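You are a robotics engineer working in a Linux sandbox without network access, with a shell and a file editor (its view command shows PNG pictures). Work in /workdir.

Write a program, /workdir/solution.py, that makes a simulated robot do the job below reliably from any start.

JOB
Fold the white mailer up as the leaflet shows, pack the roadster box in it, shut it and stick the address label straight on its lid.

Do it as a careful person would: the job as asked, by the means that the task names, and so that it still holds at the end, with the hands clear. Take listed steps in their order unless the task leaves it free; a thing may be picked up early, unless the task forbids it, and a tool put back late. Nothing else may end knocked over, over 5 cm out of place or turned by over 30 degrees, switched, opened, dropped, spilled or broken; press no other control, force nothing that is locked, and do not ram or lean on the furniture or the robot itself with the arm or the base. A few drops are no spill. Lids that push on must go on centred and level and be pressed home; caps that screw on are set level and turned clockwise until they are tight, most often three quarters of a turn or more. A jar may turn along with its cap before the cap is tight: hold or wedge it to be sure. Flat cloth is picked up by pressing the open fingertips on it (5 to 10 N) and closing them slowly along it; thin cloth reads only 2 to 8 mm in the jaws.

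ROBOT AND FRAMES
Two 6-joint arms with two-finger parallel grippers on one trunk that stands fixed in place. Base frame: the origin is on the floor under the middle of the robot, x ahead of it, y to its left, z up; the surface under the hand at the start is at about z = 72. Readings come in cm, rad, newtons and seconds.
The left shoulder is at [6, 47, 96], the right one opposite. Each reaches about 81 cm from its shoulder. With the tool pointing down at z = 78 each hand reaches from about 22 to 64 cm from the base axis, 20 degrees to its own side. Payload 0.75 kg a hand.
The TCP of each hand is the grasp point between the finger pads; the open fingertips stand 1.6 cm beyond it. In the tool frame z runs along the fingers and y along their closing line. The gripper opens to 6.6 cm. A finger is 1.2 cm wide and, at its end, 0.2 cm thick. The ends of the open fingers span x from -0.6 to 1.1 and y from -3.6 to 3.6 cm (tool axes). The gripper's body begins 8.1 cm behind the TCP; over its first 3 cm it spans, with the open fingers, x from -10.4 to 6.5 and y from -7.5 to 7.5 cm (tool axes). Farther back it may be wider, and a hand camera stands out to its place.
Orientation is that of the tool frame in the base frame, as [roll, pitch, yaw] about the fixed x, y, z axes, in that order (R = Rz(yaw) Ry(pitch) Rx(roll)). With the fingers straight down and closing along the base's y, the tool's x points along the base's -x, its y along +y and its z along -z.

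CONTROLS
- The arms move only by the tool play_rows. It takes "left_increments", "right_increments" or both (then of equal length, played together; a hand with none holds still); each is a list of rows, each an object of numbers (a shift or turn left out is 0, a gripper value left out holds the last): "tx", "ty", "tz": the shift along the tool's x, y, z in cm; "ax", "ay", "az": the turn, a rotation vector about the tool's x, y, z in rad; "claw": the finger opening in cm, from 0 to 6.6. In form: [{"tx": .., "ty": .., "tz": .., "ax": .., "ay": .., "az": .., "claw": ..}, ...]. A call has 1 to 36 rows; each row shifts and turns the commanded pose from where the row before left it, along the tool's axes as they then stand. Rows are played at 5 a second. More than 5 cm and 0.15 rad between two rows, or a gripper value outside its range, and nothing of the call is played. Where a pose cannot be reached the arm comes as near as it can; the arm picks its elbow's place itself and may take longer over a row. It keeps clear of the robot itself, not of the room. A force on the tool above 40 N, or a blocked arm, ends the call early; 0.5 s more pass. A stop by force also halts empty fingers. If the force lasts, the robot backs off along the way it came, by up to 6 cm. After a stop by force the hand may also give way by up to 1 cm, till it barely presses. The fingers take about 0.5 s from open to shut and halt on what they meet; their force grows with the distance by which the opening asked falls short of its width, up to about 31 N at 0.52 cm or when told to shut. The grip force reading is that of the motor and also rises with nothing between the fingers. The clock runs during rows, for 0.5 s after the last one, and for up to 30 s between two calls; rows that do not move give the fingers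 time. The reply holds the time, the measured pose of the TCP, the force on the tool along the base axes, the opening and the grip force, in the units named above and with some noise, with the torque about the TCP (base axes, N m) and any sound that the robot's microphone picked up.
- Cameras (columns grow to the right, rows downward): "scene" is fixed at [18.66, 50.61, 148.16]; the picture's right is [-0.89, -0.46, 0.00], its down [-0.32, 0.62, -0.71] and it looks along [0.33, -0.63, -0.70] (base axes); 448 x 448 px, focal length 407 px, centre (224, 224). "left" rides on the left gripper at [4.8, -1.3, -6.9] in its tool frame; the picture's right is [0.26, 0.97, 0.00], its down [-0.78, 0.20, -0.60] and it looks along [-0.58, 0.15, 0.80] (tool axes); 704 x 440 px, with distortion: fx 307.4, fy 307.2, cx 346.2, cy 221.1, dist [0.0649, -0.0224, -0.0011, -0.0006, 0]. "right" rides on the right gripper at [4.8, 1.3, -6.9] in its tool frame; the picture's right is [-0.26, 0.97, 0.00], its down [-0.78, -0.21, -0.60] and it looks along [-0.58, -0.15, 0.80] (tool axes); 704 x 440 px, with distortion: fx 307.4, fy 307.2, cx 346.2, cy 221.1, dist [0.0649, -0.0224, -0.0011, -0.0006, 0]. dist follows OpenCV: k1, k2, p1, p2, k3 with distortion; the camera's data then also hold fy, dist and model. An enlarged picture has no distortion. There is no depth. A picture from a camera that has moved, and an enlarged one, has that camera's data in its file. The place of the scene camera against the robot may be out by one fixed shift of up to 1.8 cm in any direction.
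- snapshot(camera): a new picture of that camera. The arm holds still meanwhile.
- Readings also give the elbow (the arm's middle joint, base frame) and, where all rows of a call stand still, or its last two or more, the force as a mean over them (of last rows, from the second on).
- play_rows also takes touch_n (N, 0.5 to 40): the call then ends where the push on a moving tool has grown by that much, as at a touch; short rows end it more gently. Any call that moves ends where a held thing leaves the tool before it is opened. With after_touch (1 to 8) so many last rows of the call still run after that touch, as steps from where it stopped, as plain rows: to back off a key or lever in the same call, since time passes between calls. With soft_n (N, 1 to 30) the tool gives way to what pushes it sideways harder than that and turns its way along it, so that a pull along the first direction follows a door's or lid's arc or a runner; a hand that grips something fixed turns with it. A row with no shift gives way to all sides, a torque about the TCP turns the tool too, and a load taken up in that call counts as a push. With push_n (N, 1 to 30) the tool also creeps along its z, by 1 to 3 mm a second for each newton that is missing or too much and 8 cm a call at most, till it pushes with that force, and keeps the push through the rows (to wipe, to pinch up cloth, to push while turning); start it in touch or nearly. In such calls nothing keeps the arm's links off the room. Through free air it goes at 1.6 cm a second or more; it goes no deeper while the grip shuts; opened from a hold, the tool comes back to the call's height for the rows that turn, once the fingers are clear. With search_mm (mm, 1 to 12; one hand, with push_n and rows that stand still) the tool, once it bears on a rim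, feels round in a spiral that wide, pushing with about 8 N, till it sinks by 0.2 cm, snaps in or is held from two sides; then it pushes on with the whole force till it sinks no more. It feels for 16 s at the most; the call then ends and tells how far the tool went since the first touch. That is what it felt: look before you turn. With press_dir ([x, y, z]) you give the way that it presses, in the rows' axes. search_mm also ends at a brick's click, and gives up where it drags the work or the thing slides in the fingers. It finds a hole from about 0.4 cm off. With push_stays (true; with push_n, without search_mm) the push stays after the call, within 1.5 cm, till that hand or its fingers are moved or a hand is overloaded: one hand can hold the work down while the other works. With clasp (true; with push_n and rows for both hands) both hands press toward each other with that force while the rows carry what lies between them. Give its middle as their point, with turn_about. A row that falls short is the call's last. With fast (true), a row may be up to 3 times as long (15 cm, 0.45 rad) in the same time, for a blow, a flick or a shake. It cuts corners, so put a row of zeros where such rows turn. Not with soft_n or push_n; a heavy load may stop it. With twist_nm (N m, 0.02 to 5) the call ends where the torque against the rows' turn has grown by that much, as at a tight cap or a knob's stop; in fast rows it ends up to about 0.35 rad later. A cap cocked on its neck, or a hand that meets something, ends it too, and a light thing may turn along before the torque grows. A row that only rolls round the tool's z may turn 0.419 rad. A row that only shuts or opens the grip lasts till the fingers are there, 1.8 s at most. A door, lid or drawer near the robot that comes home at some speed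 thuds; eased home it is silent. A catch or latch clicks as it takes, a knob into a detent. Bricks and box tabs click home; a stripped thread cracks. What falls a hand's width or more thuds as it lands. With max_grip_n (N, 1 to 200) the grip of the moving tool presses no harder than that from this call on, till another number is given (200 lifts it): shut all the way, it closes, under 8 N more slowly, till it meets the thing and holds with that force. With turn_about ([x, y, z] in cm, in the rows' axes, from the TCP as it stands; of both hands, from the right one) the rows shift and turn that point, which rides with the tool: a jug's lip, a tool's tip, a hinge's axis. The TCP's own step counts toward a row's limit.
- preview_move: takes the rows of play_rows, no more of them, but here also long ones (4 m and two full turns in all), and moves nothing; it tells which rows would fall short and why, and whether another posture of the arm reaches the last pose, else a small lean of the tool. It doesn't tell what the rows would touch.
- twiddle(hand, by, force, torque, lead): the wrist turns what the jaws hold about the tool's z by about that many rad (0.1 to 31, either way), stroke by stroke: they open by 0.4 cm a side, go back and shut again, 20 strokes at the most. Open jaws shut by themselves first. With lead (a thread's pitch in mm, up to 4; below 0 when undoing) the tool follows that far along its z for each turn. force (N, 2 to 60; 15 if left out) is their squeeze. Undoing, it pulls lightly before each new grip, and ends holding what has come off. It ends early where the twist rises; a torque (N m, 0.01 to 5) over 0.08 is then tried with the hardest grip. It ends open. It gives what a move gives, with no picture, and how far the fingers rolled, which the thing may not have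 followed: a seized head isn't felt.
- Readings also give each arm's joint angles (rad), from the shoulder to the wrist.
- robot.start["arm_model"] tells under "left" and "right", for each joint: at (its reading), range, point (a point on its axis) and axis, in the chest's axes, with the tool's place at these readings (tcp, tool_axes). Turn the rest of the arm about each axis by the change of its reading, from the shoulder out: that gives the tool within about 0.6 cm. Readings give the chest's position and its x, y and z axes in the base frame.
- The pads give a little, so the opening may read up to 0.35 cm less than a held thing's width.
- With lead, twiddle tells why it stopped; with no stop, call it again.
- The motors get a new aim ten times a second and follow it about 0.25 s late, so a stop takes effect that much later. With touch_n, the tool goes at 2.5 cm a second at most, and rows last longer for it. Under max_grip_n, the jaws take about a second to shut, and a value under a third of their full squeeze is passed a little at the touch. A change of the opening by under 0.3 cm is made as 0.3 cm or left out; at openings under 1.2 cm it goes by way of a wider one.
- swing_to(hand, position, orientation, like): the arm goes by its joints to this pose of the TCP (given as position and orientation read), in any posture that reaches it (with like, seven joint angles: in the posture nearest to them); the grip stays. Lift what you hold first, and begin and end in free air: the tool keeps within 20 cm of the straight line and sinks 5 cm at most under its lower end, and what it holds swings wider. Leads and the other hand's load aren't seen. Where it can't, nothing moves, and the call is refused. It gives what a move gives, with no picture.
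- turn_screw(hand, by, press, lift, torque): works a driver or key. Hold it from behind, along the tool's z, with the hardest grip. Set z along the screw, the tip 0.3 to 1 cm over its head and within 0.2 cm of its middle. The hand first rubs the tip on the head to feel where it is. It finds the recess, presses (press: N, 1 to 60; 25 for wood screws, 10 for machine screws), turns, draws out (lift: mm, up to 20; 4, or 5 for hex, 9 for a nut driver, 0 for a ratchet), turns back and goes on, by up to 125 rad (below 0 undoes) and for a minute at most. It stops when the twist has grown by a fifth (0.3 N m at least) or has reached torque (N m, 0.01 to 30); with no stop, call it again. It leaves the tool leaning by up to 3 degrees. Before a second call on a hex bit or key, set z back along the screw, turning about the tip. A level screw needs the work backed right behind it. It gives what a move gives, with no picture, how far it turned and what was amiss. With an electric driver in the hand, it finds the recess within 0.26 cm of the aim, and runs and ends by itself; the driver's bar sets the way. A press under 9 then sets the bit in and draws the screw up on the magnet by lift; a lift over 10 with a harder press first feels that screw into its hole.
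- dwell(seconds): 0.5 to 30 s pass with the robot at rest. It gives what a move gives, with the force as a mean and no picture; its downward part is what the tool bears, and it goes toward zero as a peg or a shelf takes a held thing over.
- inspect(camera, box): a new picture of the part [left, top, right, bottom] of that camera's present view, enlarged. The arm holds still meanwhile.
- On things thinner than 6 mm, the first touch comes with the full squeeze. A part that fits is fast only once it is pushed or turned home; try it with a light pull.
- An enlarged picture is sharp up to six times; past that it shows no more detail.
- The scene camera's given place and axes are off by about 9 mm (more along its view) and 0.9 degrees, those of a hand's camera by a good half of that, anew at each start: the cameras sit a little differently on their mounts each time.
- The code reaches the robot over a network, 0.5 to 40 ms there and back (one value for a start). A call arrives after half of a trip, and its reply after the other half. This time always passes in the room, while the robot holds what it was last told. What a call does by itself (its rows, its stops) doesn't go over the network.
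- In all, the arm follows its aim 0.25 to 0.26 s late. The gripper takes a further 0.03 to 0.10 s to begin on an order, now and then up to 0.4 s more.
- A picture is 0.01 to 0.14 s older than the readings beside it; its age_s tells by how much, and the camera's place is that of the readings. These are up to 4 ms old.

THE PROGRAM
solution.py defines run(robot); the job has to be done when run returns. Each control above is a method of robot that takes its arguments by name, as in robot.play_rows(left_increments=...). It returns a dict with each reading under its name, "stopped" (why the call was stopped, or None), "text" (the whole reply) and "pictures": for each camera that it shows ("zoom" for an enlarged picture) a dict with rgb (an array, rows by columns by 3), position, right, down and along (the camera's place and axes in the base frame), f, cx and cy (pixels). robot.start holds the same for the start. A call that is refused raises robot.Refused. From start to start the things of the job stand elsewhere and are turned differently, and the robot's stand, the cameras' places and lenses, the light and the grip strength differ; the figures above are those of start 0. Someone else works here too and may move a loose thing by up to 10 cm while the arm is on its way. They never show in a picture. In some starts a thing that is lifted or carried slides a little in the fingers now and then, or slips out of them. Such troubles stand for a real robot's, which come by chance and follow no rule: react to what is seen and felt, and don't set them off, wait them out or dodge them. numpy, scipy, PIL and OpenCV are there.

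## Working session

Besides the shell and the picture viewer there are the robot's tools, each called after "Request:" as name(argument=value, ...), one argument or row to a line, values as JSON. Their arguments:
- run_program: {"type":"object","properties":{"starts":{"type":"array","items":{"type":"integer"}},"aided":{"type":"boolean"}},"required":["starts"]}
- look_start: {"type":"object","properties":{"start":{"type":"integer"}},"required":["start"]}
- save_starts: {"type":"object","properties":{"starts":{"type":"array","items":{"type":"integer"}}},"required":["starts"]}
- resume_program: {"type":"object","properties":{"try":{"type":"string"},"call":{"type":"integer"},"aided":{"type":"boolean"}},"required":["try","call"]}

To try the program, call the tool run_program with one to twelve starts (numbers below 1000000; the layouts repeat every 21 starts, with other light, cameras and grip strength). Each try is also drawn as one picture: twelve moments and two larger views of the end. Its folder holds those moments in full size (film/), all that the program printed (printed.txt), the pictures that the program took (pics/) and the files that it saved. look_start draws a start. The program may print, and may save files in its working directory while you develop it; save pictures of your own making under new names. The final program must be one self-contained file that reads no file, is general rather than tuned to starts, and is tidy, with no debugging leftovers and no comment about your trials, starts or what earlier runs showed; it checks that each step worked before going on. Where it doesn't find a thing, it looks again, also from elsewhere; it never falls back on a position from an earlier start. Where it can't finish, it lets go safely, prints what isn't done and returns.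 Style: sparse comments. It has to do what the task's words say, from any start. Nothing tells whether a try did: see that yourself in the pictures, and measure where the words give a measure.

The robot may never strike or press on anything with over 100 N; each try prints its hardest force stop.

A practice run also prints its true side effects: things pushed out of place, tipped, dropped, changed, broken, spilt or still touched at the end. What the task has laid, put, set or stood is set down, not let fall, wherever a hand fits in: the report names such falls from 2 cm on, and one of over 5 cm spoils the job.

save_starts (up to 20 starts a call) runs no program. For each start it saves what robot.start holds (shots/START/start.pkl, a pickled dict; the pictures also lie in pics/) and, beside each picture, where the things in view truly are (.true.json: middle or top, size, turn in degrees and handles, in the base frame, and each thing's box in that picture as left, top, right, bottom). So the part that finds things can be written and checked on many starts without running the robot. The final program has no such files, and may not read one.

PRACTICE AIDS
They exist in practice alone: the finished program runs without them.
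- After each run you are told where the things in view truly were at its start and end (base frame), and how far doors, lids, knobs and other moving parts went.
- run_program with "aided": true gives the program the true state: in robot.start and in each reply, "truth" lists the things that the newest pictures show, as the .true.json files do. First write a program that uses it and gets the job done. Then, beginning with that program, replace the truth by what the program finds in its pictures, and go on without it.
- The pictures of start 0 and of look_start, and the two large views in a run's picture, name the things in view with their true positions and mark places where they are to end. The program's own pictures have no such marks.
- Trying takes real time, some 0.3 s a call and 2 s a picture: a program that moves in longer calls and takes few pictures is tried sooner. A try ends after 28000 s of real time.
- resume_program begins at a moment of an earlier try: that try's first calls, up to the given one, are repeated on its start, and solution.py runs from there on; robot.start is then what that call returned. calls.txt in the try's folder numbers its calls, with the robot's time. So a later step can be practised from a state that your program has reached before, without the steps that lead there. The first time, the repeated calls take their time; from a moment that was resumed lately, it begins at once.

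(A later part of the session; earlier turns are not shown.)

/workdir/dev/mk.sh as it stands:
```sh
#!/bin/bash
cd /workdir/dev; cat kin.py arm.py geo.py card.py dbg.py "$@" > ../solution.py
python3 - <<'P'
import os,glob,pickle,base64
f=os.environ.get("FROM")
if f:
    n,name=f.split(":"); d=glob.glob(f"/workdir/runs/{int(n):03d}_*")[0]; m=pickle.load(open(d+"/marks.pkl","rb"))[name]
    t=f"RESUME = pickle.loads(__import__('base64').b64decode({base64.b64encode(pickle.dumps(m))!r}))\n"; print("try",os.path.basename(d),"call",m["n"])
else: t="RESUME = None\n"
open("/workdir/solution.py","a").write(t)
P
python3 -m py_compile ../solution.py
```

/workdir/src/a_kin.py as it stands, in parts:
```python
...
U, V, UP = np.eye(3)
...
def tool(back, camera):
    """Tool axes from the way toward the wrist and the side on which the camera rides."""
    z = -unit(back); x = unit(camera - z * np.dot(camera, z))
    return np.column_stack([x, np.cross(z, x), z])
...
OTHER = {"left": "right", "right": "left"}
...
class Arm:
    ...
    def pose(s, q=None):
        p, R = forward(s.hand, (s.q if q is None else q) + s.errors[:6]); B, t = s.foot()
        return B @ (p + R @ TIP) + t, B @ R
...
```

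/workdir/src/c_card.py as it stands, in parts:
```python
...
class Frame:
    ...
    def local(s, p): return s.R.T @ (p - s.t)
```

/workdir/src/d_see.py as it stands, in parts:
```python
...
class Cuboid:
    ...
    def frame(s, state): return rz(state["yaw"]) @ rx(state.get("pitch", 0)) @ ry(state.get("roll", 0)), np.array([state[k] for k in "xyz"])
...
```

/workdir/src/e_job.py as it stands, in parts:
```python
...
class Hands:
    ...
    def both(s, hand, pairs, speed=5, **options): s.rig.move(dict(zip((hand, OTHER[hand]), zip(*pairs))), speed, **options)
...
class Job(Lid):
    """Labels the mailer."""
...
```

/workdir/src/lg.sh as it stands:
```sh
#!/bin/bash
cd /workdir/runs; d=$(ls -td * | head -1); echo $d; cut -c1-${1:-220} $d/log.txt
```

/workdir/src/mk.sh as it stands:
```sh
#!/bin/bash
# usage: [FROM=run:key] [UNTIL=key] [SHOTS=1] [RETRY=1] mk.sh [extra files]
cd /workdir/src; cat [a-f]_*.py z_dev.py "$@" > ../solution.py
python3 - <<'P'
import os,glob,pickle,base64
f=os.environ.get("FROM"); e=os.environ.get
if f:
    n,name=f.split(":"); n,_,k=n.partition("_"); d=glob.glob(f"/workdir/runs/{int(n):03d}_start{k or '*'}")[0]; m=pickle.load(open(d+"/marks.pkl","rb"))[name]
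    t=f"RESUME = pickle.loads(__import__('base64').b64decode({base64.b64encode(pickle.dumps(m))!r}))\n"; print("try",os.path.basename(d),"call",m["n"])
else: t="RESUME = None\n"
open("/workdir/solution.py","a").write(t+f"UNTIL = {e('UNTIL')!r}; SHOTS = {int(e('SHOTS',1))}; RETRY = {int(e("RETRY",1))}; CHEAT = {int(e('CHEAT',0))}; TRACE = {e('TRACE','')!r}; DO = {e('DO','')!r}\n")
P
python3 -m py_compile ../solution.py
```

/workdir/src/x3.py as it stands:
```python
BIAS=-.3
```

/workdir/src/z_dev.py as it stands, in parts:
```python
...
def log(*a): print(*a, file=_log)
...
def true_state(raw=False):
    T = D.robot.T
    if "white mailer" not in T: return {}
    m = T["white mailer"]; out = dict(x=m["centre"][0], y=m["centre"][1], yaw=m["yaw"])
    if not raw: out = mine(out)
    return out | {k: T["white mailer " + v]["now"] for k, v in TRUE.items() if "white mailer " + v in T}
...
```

Request:
resume_program(
  try="130_start3",
  call=354,
  aided=true,
)

```text
start 3: the program ran to its end; ended at 605 s after 45 calls; force stops 0; side effects: parcel back is still touched; parcel right dust is still touched; picture: runs/131_start3/film.png
truly, at the start (base frame, cm): white mailer middle [37.0, -5.6, 72.1], turned -107.0 degrees; roadster box middle [53.1, 20.5, 73.7], turned -110.0 degrees; white mailer inside top [37.4, -5.7, 72.3], turned -107.0 degrees; address label middle [51.1, -35.5, 79.5], turned -67.0 degrees; white mailer left wall top middle [41.1, 7.8, 72.1], turned to 0.0 degrees (shut 90.0, open 0.0); white mailer left inner wall middle [41.9, 10.3, 72.1], turned to 0.0 degrees (shut 90.0, open 0.0); white mailer left outer wall middle [40.3, 5.1, 72.1], turned to -0.0 degrees (shut 90.0, open 0.0); white mailer left front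 ear middle [33.0, 6.9, 72.1], turned to -0.0 degrees (shut 90.0, open 0.0); white mailer left back ear middle [47.3, 2.4, 72.1], turned to 0.0 degrees (shut 90.0, open 0.0); white mailer front wall middle [29.7, -3.4, 72.1], turned to 0.0 degrees (shut 90.0, open 0.0); white mailer left lid wing middle [54.3, -1.1, 72.1], turned to 0.0 degrees (shut 90.0, open 0.0); white mailer back wall middle [44.3, -7.9, 72.1], turned to -0.0 degrees (shut 90.0, open 0.0); white mailer right back ear middle [41.0, -18.1, 72.1], turned to 0.0 degrees (shut 90.0, open 0.0); white mailer right wall top middle [32.9, -19.0, 72.1], turned to 0.0 degrees (shut 90.0, open 0.0); white mailer right outer wall middle [33.7, -16.4, 72.1], turned to -0.0 degrees (shut 90.0, open 0.0); white mailer right inner wall middle [32.1, -21.5, 72.1], turned to 0.0 degrees (shut 90.0, open 0.0)
truly, at the end (base frame, cm): white mailer middle [33.7, 3.4, 72.2], turned -89.0 degrees; roadster box middle [56.4, 21.2, 73.7], turned -90.0 degrees; white mailer inside top [34.1, 3.4, 72.3], turned -89.0 degrees; address label middle [51.1, -35.5, 79.5], turned -67.0 degrees; white mailer right back ear middle [39.2, -7.2, 74.4], turned to -1.1 degrees (shut 90.0, open 0.0); white mailer left wall top middle [33.6, 11.9, 77.0], turned to 88.1 degrees (shut 90.0, open 0.0); white mailer right lid wing middle [40.2, -5.9, 82.1], turned to 5.5 degrees (shut 90.0, open 0.0); white mailer left lid wing middle [40.0, 12.9, 82.0], turned to 0.1 degrees (shut 90.0, open 0.0); white mailer right outer wall middle [34.0, -7.8, 72.2], turned to 1.1 degrees (shut 90.0, open 0.0); white mailer left inner wall middle [33.6, 11.5, 74.6], turned to 91.1 degrees (shut 90.0, open 0.0); white mailer left outer wall middle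 [33.6, 12.3, 74.6], turned to 89.4 degrees (shut 90.0, open 0.0); white mailer back wall middle [38.9, 3.5, 74.6], turned to 91.3 degrees (shut 90.0, open 0.0); white mailer left front ear middle [30.5, 11.9, 74.5], turned to 89.4 degrees (shut 90.0, open 0.0); white mailer right wall top middle [34.0, -10.6, 72.3], turned to 1.2 degrees (shut 90.0, open 0.0); white mailer left back ear middle [36.5, 12.0, 74.4], turned to 89.4 degrees (shut 90.0, open 0.0); white mailer lid middle [40.1, 3.5, 81.9], turned to -15.1 degrees (shut 90.0, open 0.0)
truly, parts that move: white mailer left wall top turns from 90 (shut) to 0 (open) degrees: 0 at the start, 0 to 98 on the way, 88.1 at the end; white mailer left inner wall turns from 90 (shut) to 0 (open) degrees: 0 at the start, 0 to 110.6 on the way, 91.1 at the end; white mailer left outer wall turns from 90 (shut) to 0 (open) degrees: -0 at the start, -0.1 to 90.6 on the way, 89.4 at the end; white mailer left front ear turns from 90 (shut) to 0 (open) degrees: -0 at the start, -31.7 to 131.9 on the way, 89.4 at the end; white mailer left back ear turns from 90 (shut) to 0 (open) degrees: 0 at the start, -6.9 to 139.3 on the way, 89.4 at the end; white mailer front wall turns from 90 (shut) to 0 (open) degrees: 0 at the start, 0 to 149.3 on the way, 86.2 at the end; white mailer left lid wing turns from 90 (shut) to 0 (open) degrees: 0 at the start, -0.4 to 1.4 on the way, 0.1 at the end; white mailer back wall turns from 90 (shut) to 0 (open) degrees: -0 at the start, -0 to 135.6 on the way, 91.3 at the end
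```

```bash
/workdir/src/lg.sh 190 | head -52
```

```text
131_start3
     359 roll l [16.4 -2.3 4.3] e[-0.1 -0. 0.1] w6.2 x=34.9 y=3.1 yaw=-90 F=88 B=92 lid=-15 LFE=84 LBE=88 LO=47 LT=30 LI=1 RFE=-20 RBE=-1 RW=4 RO=1 RT=1 
     360 roll l [13.8 -2.2 5.6] e[0. 0. 0.1] w6.2 LFE=85 LO=61 LT=32 
     361 roll l [10.3 -2.2 5.8] e[-0.4 -0.2 0. ] w6.2 LFE=89 LBE=90 LO=90 LT=36 
     362 roll l [9.6 -1.5 5.3] e[-0.2 -0.1 -0.1] w6.2 LO=90 LT=62 LI=7 
     363 roll l [9.3 -1. 4.8] e[-0.2 -0.1 0.1] w6.2 LT=66 LI=35 
     364 roll l [8.5 -0.7 3.9] e[-0.2 -0.1 0.1] w4.7 LO=86 LT=89 LI=41 RW=4 
     365 roll l [7.8 -0.7 2.9] e[0. -0.1 -0.2] w3.2 F=86 LO=88 LT=98 LI=49 
     366 roll l [7.3 -0.6 2.5] e[-0.4 0. 0.2] w2.5 LI=52 
     367 lock l [7.4 -0.5 1.7] e[-0.7 0.1 0.3] w1.9 | r [7.6 5. 2.8] e[0.2 -0.1 0. ] w0.2 LT=88 LI=76 <88.6 87.7 sum 251.9>
  ! 368 stopped in row 3 (left hand): the held thing left the tool
     371 lock l [7.8 -0.5 1.9] e[-0.5 0.1 0.4] w1.4 | r [7.6 5.1 2.8] e[0.2 -0. -0. ] w0.2 x=34.7 y=2.8 yaw=-89 LO=90 LT=71 LI=105 RW=6 <89.5 70.8 sum 265.7>
     371 lock l [7.8 -0.5 1.9] e[-0.5 0.1 0.4] w1.4 | r [7.6 5.1 2.8] e[0.2 -0. -0. ] w0.2  <89.5 70.8 sum 265.7>
     372 lock l [8.3 -0.6 1.5] e[-0.2 -0. -0. ] w2.5 | r [7.6 5.1 2.8] e[0.2 -0. -0. ] w0.2  <89.6 70.8 sum 266.3>
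     373 lock l [8.6 -0.6 1.6] e[-0.4 -0. 0.1] w2.6 | r [7.6 5.1 2.8] e[0.2 -0. 0. ] w0.2 LI=110 <89.9 70.3 sum 270.0>
     374 lock l [8.7 -0.6 1.5] e[-0.3 -0. 0. ] w2.6 | r [7.6 5. 2.8] e[0.1 -0.1 -0. ] w0.2 RW=4 <89.9 70.0 sum 270.0>
     375 lock l [8.8 -0.6 1.5] e[-0.2 0. 0. ] w2.7 | r [7.6 5. 2.8] e[0.1 -0.2 -0. ] w0.2 y=3.0 yaw=-90 LT=70 <89.9 69.7 sum 269.9>
     376 lock l [8.8 -0.6 1.5] e[-0.2 0. 0. ] w2.7 | r [7.6 4.9 2.8] e[0.1 -0.2 -0. ] w0.2  <89.9 69.7 sum 269.9>
     377 lock l [8.8 -0.5 1.4] e[-0.4 0.1 0.5] w2.6 | r [7.6 4.9 2.8] e[0.1 -0.2 -0. ] w0.2  <89.9 70.1 sum 270.0>
     378 lock l [8. -0.9 1.4] e[-0.4 -0.3 -0.1] w1.4 | r [7.5 4.8 2.8] e[0.1 -0.3 -0. ] w0.2 x=34.5 yaw=-89 LI=108 <89.7 70.0 sum 267.4>
     379 lock l [8.3 -0.8 1.2] e[-0.2 -0.2 -0.3] w2.5 | r [7.5 4.8 2.8] e[0.1 -0.3 -0. ] w0.2 LT=71 LI=103 <89.4 71.2 sum 264.0>
     380 lock l [8.8 -0.7 1.4] e[-0.2 -0.1 -0.1] w2.6 | r [7.5 4.8 2.8] e[0.1 -0.3 -0. ] w0.2 yaw=-90 LT=70 LI=110 <89.9 69.9 sum 270.0>
     381 lock l [8.8 -0.7 1.4] e[-0.2 -0.1 -0.1] w2.6 | r [7.5 4.8 2.8] e[0.1 -0.3 -0. ] w0.2  <89.9 69.6 sum 269.9>
     382 lock l [8.9 -0.7 1.4] e[-0.1 -0.1 -0.1] w2.6 | r [7.5 4.8 2.8] e[0.1 -0.3 -0. ] w0.2  <89.9 69.6 sum 270.0>
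     383 lock l [9. -0.6 1.3] e[-0. -0. -0.2] w2.7 | r [7.5 4.8 2.8] e[0.1 -0.3 -0. ] w0.2 RW=3 <89.9 69.5 sum 270.0>
     384 lock l [9. -0.6 1.3] e[-0. 0. -0.2] w2.8 | r [7.5 4.7 2.8] e[0.1 -0.4 -0. ] w0.2  <89.9 69.5 sum 270.0>
     385 lock l [9. -0.6 1.2] e[-0.2 0. 0.3] w2.7 | r [7.5 4.7 2.8] e[0.1 -0.4 -0. ] w0.2 yaw=-91 <89.9 70.1 sum 270.0>
     386 lock l [8. -1. 1.3] e[-0.3 -0.4 -0.2] w1.3 | r [7.5 4.7 2.8] e[0. -0.4 -0. ] w0.2 x=34.3 yaw=-89 LI=108 RW=5 <89.8 70.4 sum 268.1>
     387 lock l [8.7 -0.8 1. ] e[0.2 -0.2 -0.5] w2.5 | r [7.5 4.7 2.8] e[0. -0.4 -0. ] w0.2 LT=75 LI=106 <89.8 74.6 sum 270.0>
     388 lock l [8.8 -0.8 1.4] e[-0.2 -0.2 -0.1] w2.6 | r [7.5 4.7 2.8] e[0.1 -0.4 -0. ] w0.2  <89.8 74.7 sum 270.0>
     389 lock l [8.9 -0.8 1.4] e[-0.1 -0.2 -0.1] w2.6 | r [7.5 4.7 2.8] e[0.1 -0.4 -0. ] w0.2  <89.8 74.7 sum 270.0>
     390 lock l [8.9 -0.7 1.3] e[-0.1 -0.1 -0.2] w2.7 | r [7.5 4.7 2.8] e[0.1 -0.5 -0. ] w0.2 yaw=-90 RW=4 <89.7 74.8 sum 270.0>
     391 lock l [9. -0.7 1.3] e[-0. -0.1 -0.2] w2.7 | r [7.5 4.6 2.8] e[0. -0.5 -0. ] w0.2  <89.7 75.0 sum 270.1>
     392 lock l [9. -0.7 1.3] e[0. -0.1 -0.2] w2.8 | r [7.5 4.6 2.8] e[0. -0.5 -0. ] w0.2  <89.7 75.1 sum 270.0>
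     393 lock l [9.1 -0.6 1.3] e[0.1 -0. -0.2] w2.8 | r [7.5 4.6 2.8] e[0. -0.5 -0. ] w0.2 y=3.2 <89.7 75.3 sum 270.0>
  ! 394 heard: click, click
     394 lock l [9.1 -0.6 1. ] e[-0.1 -0. 0.1] w2.8 | r [7.5 4.6 2.8] e[0. -0.6 -0. ] w0.2 LT=80 LI=100 <89.6 80.3 sum 270.1>
     395 lock l [8.2 -0.7 7. ] e[-0.2 -0.1 -0. ] w3.5 | r [7.5 4.6 2.8] e[0. -0.6 -0. ] w0.2 y=3.0 yaw=-89 LI=98 RW=5 <89.5 80.6 sum 268.5>
     396 lock l [8.2 -0.9 5.1] e[-0.1 -0.3 -0.3] w0.0 x=34.1 LO=90 <90.5 80.6 sum 269.5>
     397 lock l [8.2 -0.9 5.1] e[-0.1 -0.3 -0.1] w0.0 LT=88 LI=92 <90.5 88.2 sum 271.0>
     398 lock l [8.2 -0.8 8.9] e[-0.1 -0.2 -0.1] w0.0 LO=89 LI=91 <89.4 88.1 sum 268.6>
  label u 39.20 v 16.72 z 7.50 yaw 22 lid -15 flap -0
== end @399 sim 604 real 135 cpu 1
```

```bash
cd /workdir/src; cat > x4.py <<'E'
def lab(s, hand):
    m = s.frame(hand); held = s.arm[OTHER[hand]].pose(); R = tool([0, -.12, 1], V); v = -.6; arm = s.arm[hand]
    def at(opening, u, z, out=0, down=0): return m([u + opening / 2, v, z], R, opening, out * U - down * UP), (*held, None, m.R @ (-out * U - 15 * UP))
    def st():
        T = true_state(); a = [T[f"{hand} {k}"] for k in ("outer", "top", "inner")]; p = m.local(arm.pose()[0]); return a[1], f"<{a[0]:.0f} {a[1]:.1f} {sum(a):.1f} u{p[0] - arm.width / 2:.1f} z{p[2]:.1f}>"
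    s.both(hand, [at(2.8, 6.2, 1.4), at(1.8, 7.2, 1.4)], 2); s.both(hand, [at(1.3, 7.7, 1.5)], 2, wait=2)
    uf = m.local(arm.pose()[0])[0] + arm.width / 2 - .95; log("uf", uf, st()[1])
    def reset(z):
        for k in range(3):
            if st()[0] < 71.5 or st()[0] > 79: break
            p = m.local(arm.pose()[0]); s.both(hand, [at(2.4, uf - .7, 1.2), at(2.4, uf, 1.2, 12), at(2.4, uf, 2.4, 12, -8)], 3); 
            break
        s.both(hand, [at(2.4, uf - .7, m.local(arm.pose()[0])[2]), at(2.4, uf - .7, z)], 3)
    for kind, T in PLAN:
        if "click" in s.rig.heard: break
        reset(3 if kind != "C" else 2); a = st()[1]
        if kind == "A": s.both(hand, [at(2.4, uf, 1, 8, 7)], 2.1 / T)
        if kind == "B": s.both(hand, [at(2.4, uf, 2.8, 11)], 2); a += st()[1]; s.both(hand, [at(2.4, uf - .7, 1, 0, 4)], 1.9 / T)
        if kind == "C": s.both(hand, [at(2.4, uf, 1.8, 8, 0)], 2); s.both(hand, [at(2.4, uf, 1.6, 8, 8)], 2); a += st()[1]; s.both(hand, [at(2.4, uf - .5, 1.2, 0, 6)], .64 / T)
        log(kind, T, a, "->", st()[1])
Job.lock = lab
E
echo 'PLAN=[("A",1),("B",2),("C",6),("A",3),("B",6),("C",6),("A",1),("B",2),("A",3),("B",6),("C",3)]' > x3.py
FROM=130_3:roll_left DO='s.roll("left")' SHOTS=0 ./mk.sh x4.py x3.py
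```

```text
try 130_start3 call 354
```

Request:
resume_program(
  try="130_start3",
  call=354,
  aided=true,
)

```text
start 3: the program ran to its end; ended at 599 s after 33 calls; force stops 0; side effects: parcel back is still touched; parcel right dust is still touched; picture: runs/132_start3/film.png
truly, at the start (base frame, cm): white mailer middle [37.0, -5.6, 72.1], turned -107.0 degrees; roadster box middle [53.1, 20.5, 73.7], turned -110.0 degrees; white mailer inside top [37.4, -5.7, 72.3], turned -107.0 degrees; address label middle [51.1, -35.5, 79.5], turned -67.0 degrees; white mailer left wall top middle [41.1, 7.8, 72.1], turned to 0.0 degrees (shut 90.0, open 0.0); white mailer left inner wall middle [41.9, 10.3, 72.1], turned to 0.0 degrees (shut 90.0, open 0.0); white mailer left outer wall middle [40.3, 5.1, 72.1], turned to -0.0 degrees (shut 90.0, open 0.0); white mailer left front ear middle [33.0, 6.9, 72.1], turned to -0.0 degrees (shut 90.0, open 0.0); white mailer left back ear middle [47.3, 2.4, 72.1], turned to 0.0 degrees (shut 90.0, open 0.0); white mailer front wall middle [29.7, -3.4, 72.1], turned to 0.0 degrees (shut 90.0, open 0.0); white mailer left lid wing middle [54.3, -1.1, 72.1], turned to 0.0 degrees (shut 90.0, open 0.0); white mailer back wall middle [44.3, -7.9, 72.1], turned to -0.0 degrees (shut 90.0, open 0.0); white mailer right back ear middle [41.0, -18.1, 72.1], turned to 0.0 degrees (shut 90.0, open 0.0); white mailer right wall top middle [32.9, -19.0, 72.1], turned to 0.0 degrees (shut 90.0, open 0.0); white mailer right outer wall middle [33.7, -16.4, 72.1], turned to -0.0 degrees (shut 90.0, open 0.0); white mailer right inner wall middle [32.1, -21.5, 72.1], turned to 0.0 degrees (shut 90.0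, open 0.0)
truly, at the end (base frame, cm): white mailer middle [34.3, 3.2, 72.2], turned -90.0 degrees; roadster box middle [56.4, 21.2, 73.7], turned -90.0 degrees; white mailer inside top [34.7, 3.2, 72.3], turned -90.0 degrees; address label middle [51.1, -35.5, 79.5], turned -67.0 degrees; white mailer left outer wall middle [34.3, 12.1, 74.6], turned to 89.5 degrees (shut 90.0, open 0.0); white mailer left inner wall middle [34.3, 11.4, 74.7], turned to 98.6 degrees (shut 90.0, open 0.0); white mailer left front ear middle [31.2, 11.8, 74.5], turned to 89.4 degrees (shut 90.0, open 0.0); white mailer right back ear middle [39.6, -7.5, 74.4], turned to -1.2 degrees (shut 90.0, open 0.0); white mailer left wall top middle [34.3, 11.8, 77.0], turned to 80.4 degrees (shut 90.0, open 0.0); white mailer left back ear middle [37.2, 11.8, 74.4], turned to 89.5 degrees (shut 90.0, open 0.0); white mailer right lid wing middle [40.6, -6.1, 82.0], turned to 4.2 degrees (shut 90.0, open 0.0); white mailer right outer wall middle [34.3, -8.0, 72.2], turned to 1.1 degrees (shut 90.0, open 0.0); white mailer back wall middle [39.5, 3.3, 74.6], turned to 91.5 degrees (shut 90.0, open 0.0); white mailer right wall top middle [34.4, -10.7, 72.3], turned to 1.2 degrees (shut 90.0, open 0.0); white mailer front wall middle [29.0, 3.2, 74.5], turned to 88.0 degrees (shut 90.0, open 0.0); white mailer lid middle [40.7, 3.3, 81.9], turned to -15.1 degrees (shut 90.0, open 0.0)
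truly, parts that move: white mailer left wall top turns from 90 (shut) to 0 (open) degrees: 0 at the start, 0 to 98 on the way, 80.4 at the end; white mailer left inner wall turns from 90 (shut) to 0 (open) degrees: 0 at the start, 0 to 110.7 on the way, 98.6 at the end; white mailer left outer wall turns from 90 (shut) to 0 (open) degrees: -0 at the start, -0 to 90.5 on the way, 89.5 at the end; white mailer left front ear turns from 90 (shut) to 0 (open) degrees: -0 at the start, -0 to 90 on the way, 89.4 at the end; white mailer left back ear turns from 90 (shut) to 0 (open) degrees: 0 at the start, 0 to 90 on the way, 89.5 at the end; white mailer front wall turns from 90 (shut) to 0 (open) degrees: 0 at the start, 0 to 88.1 on the way, 88 at the end; white mailer left lid wing turns from 90 (shut) to 0 (open) degrees: 0 at the start, 0 to 0.1 on the way, 0.1 at the end; white mailer back wall turns from 90 (shut) to 0 (open) degrees: -0 at the start, -0 to 92.1 on the way, 91.5 at the end
```

```bash
/workdir/src/lg.sh 190 | head -52
```

```text
132_start3
  ! 368 stopped in row 3 (left hand): the held thing left the tool
uf 7.510577785076767 <90 70.8 264.6 u7.1 z2.0>
A 1 <88 68.4 244.8 u6.5 z3.2> -> <89 73.7 261.1 u6.8 z1.6>
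B 2 <89 69.7 260.7 u6.8 z2.5><90 69.7 270.0 u7.3 z3.0> -> <90 70.3 265.7 u6.8 z0.7>
C 6 <90 70.2 265.6 u6.7 z2.1><90 70.2 270.0 u7.4 z1.8> -> <90 69.9 265.8 u7.0 z0.9>
A 3 <90 70.2 265.3 u6.6 z3.3> -> <90 70.7 265.9 u7.1 z1.5>
  ! 386 heard: click, click
B 6 <90 70.1 266.6 u6.7 z3.3><90 70.5 270.0 u7.3 z3.2> -> <90 80.4 268.5 u6.8 z0.7>
  label u 38.70 v 16.80 z 7.50 yaw 23 lid -15 flap -0
== end @387 sim 599 real 96 cpu 1
```

```bash
cd /workdir; ls; ls src; wc src/*.py; cat src/mk.sh
```

```text
__pycache__
dev
pics
runs
shots
solution.py
src
start0
v
a_kin.py
b_rig.py
c_card.py
d_see.py
dall.sh
dry.py
dry1.py
e_job.py
lg.sh
mk.sh
off.py
sm.sh
t1.py
t_box.py
t_lab.py
t_post.py
t_scan.py
vb.py
vb1.py
vb2.py
x1.py
x2.py
x3.py
x4.py
z_dev.py
   147   1418   9092 src/a_kin.py
   148   1416  10519 src/b_rig.py
    52    568   3755 src/c_card.py
   268   3059  21411 src/d_see.py
    63    806   6028 src/dry.py
    38    185   2249 src/dry1.py
   450   4844  34199 src/e_job.py
    39    337   2613 src/off.py
    15    107   1001 src/t1.py
    13     64    763 src/t_box.py
    20    113   1276 src/t_lab.py
    19    181   1499 src/t_post.py
     3     12    255 src/t_scan.py
    11     45    493 src/vb.py
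    18     61   1082 src/vb1.py
    10     57    785 src/vb2.py
    10     32    482 src/x1.py
    11    130    782 src/x2.py
     1      1     95 src/x3.py
    21    254   1576 src/x4.py
   146   1314  10234 src/z_dev.py
  1503  15004 110189 total
#!/bin/bash
# usage: [FROM=run:key] [UNTIL=key] [SHOTS=1] [RETRY=1] mk.sh [extra files]
cd /workdir/src; cat [a-f]_*.py z_dev.py "$@" > ../solution.py
python3 - <<'P'
import os,glob,pickle,base64
f=os.environ.get("FROM"); e=os.environ.get
if f:
    n,name=f.split(":"); n,_,k=n.partition("_"); d=glob.glob(f"/workdir/runs/{int(n):03d}_start{k or '*'}")[0]; m=pickle.load(open(d+"/marks.pkl","rb"))[name]
    t=f"RESUME = pickle.loads(__import__('base64').b64decode({base64.b64encode(pickle.dumps(m))!r}))\n"; print("try",os.path.basename(d),"call",m["n"])
else: t="RESUME = None\n"
open("/workdir/solution.py","a").write(t+f"UNTIL = {e('UNTIL')!r}; SHOTS = {int(e('SHOTS',1))}; RETRY = {int(e("RETRY",1))}; CHEAT = {int(e('CHEAT',0))}; TRACE = {e('TRACE','')!r}; DO = {e('DO','')!r}\n")
P
python3 -m py_compile ../solution.py
```

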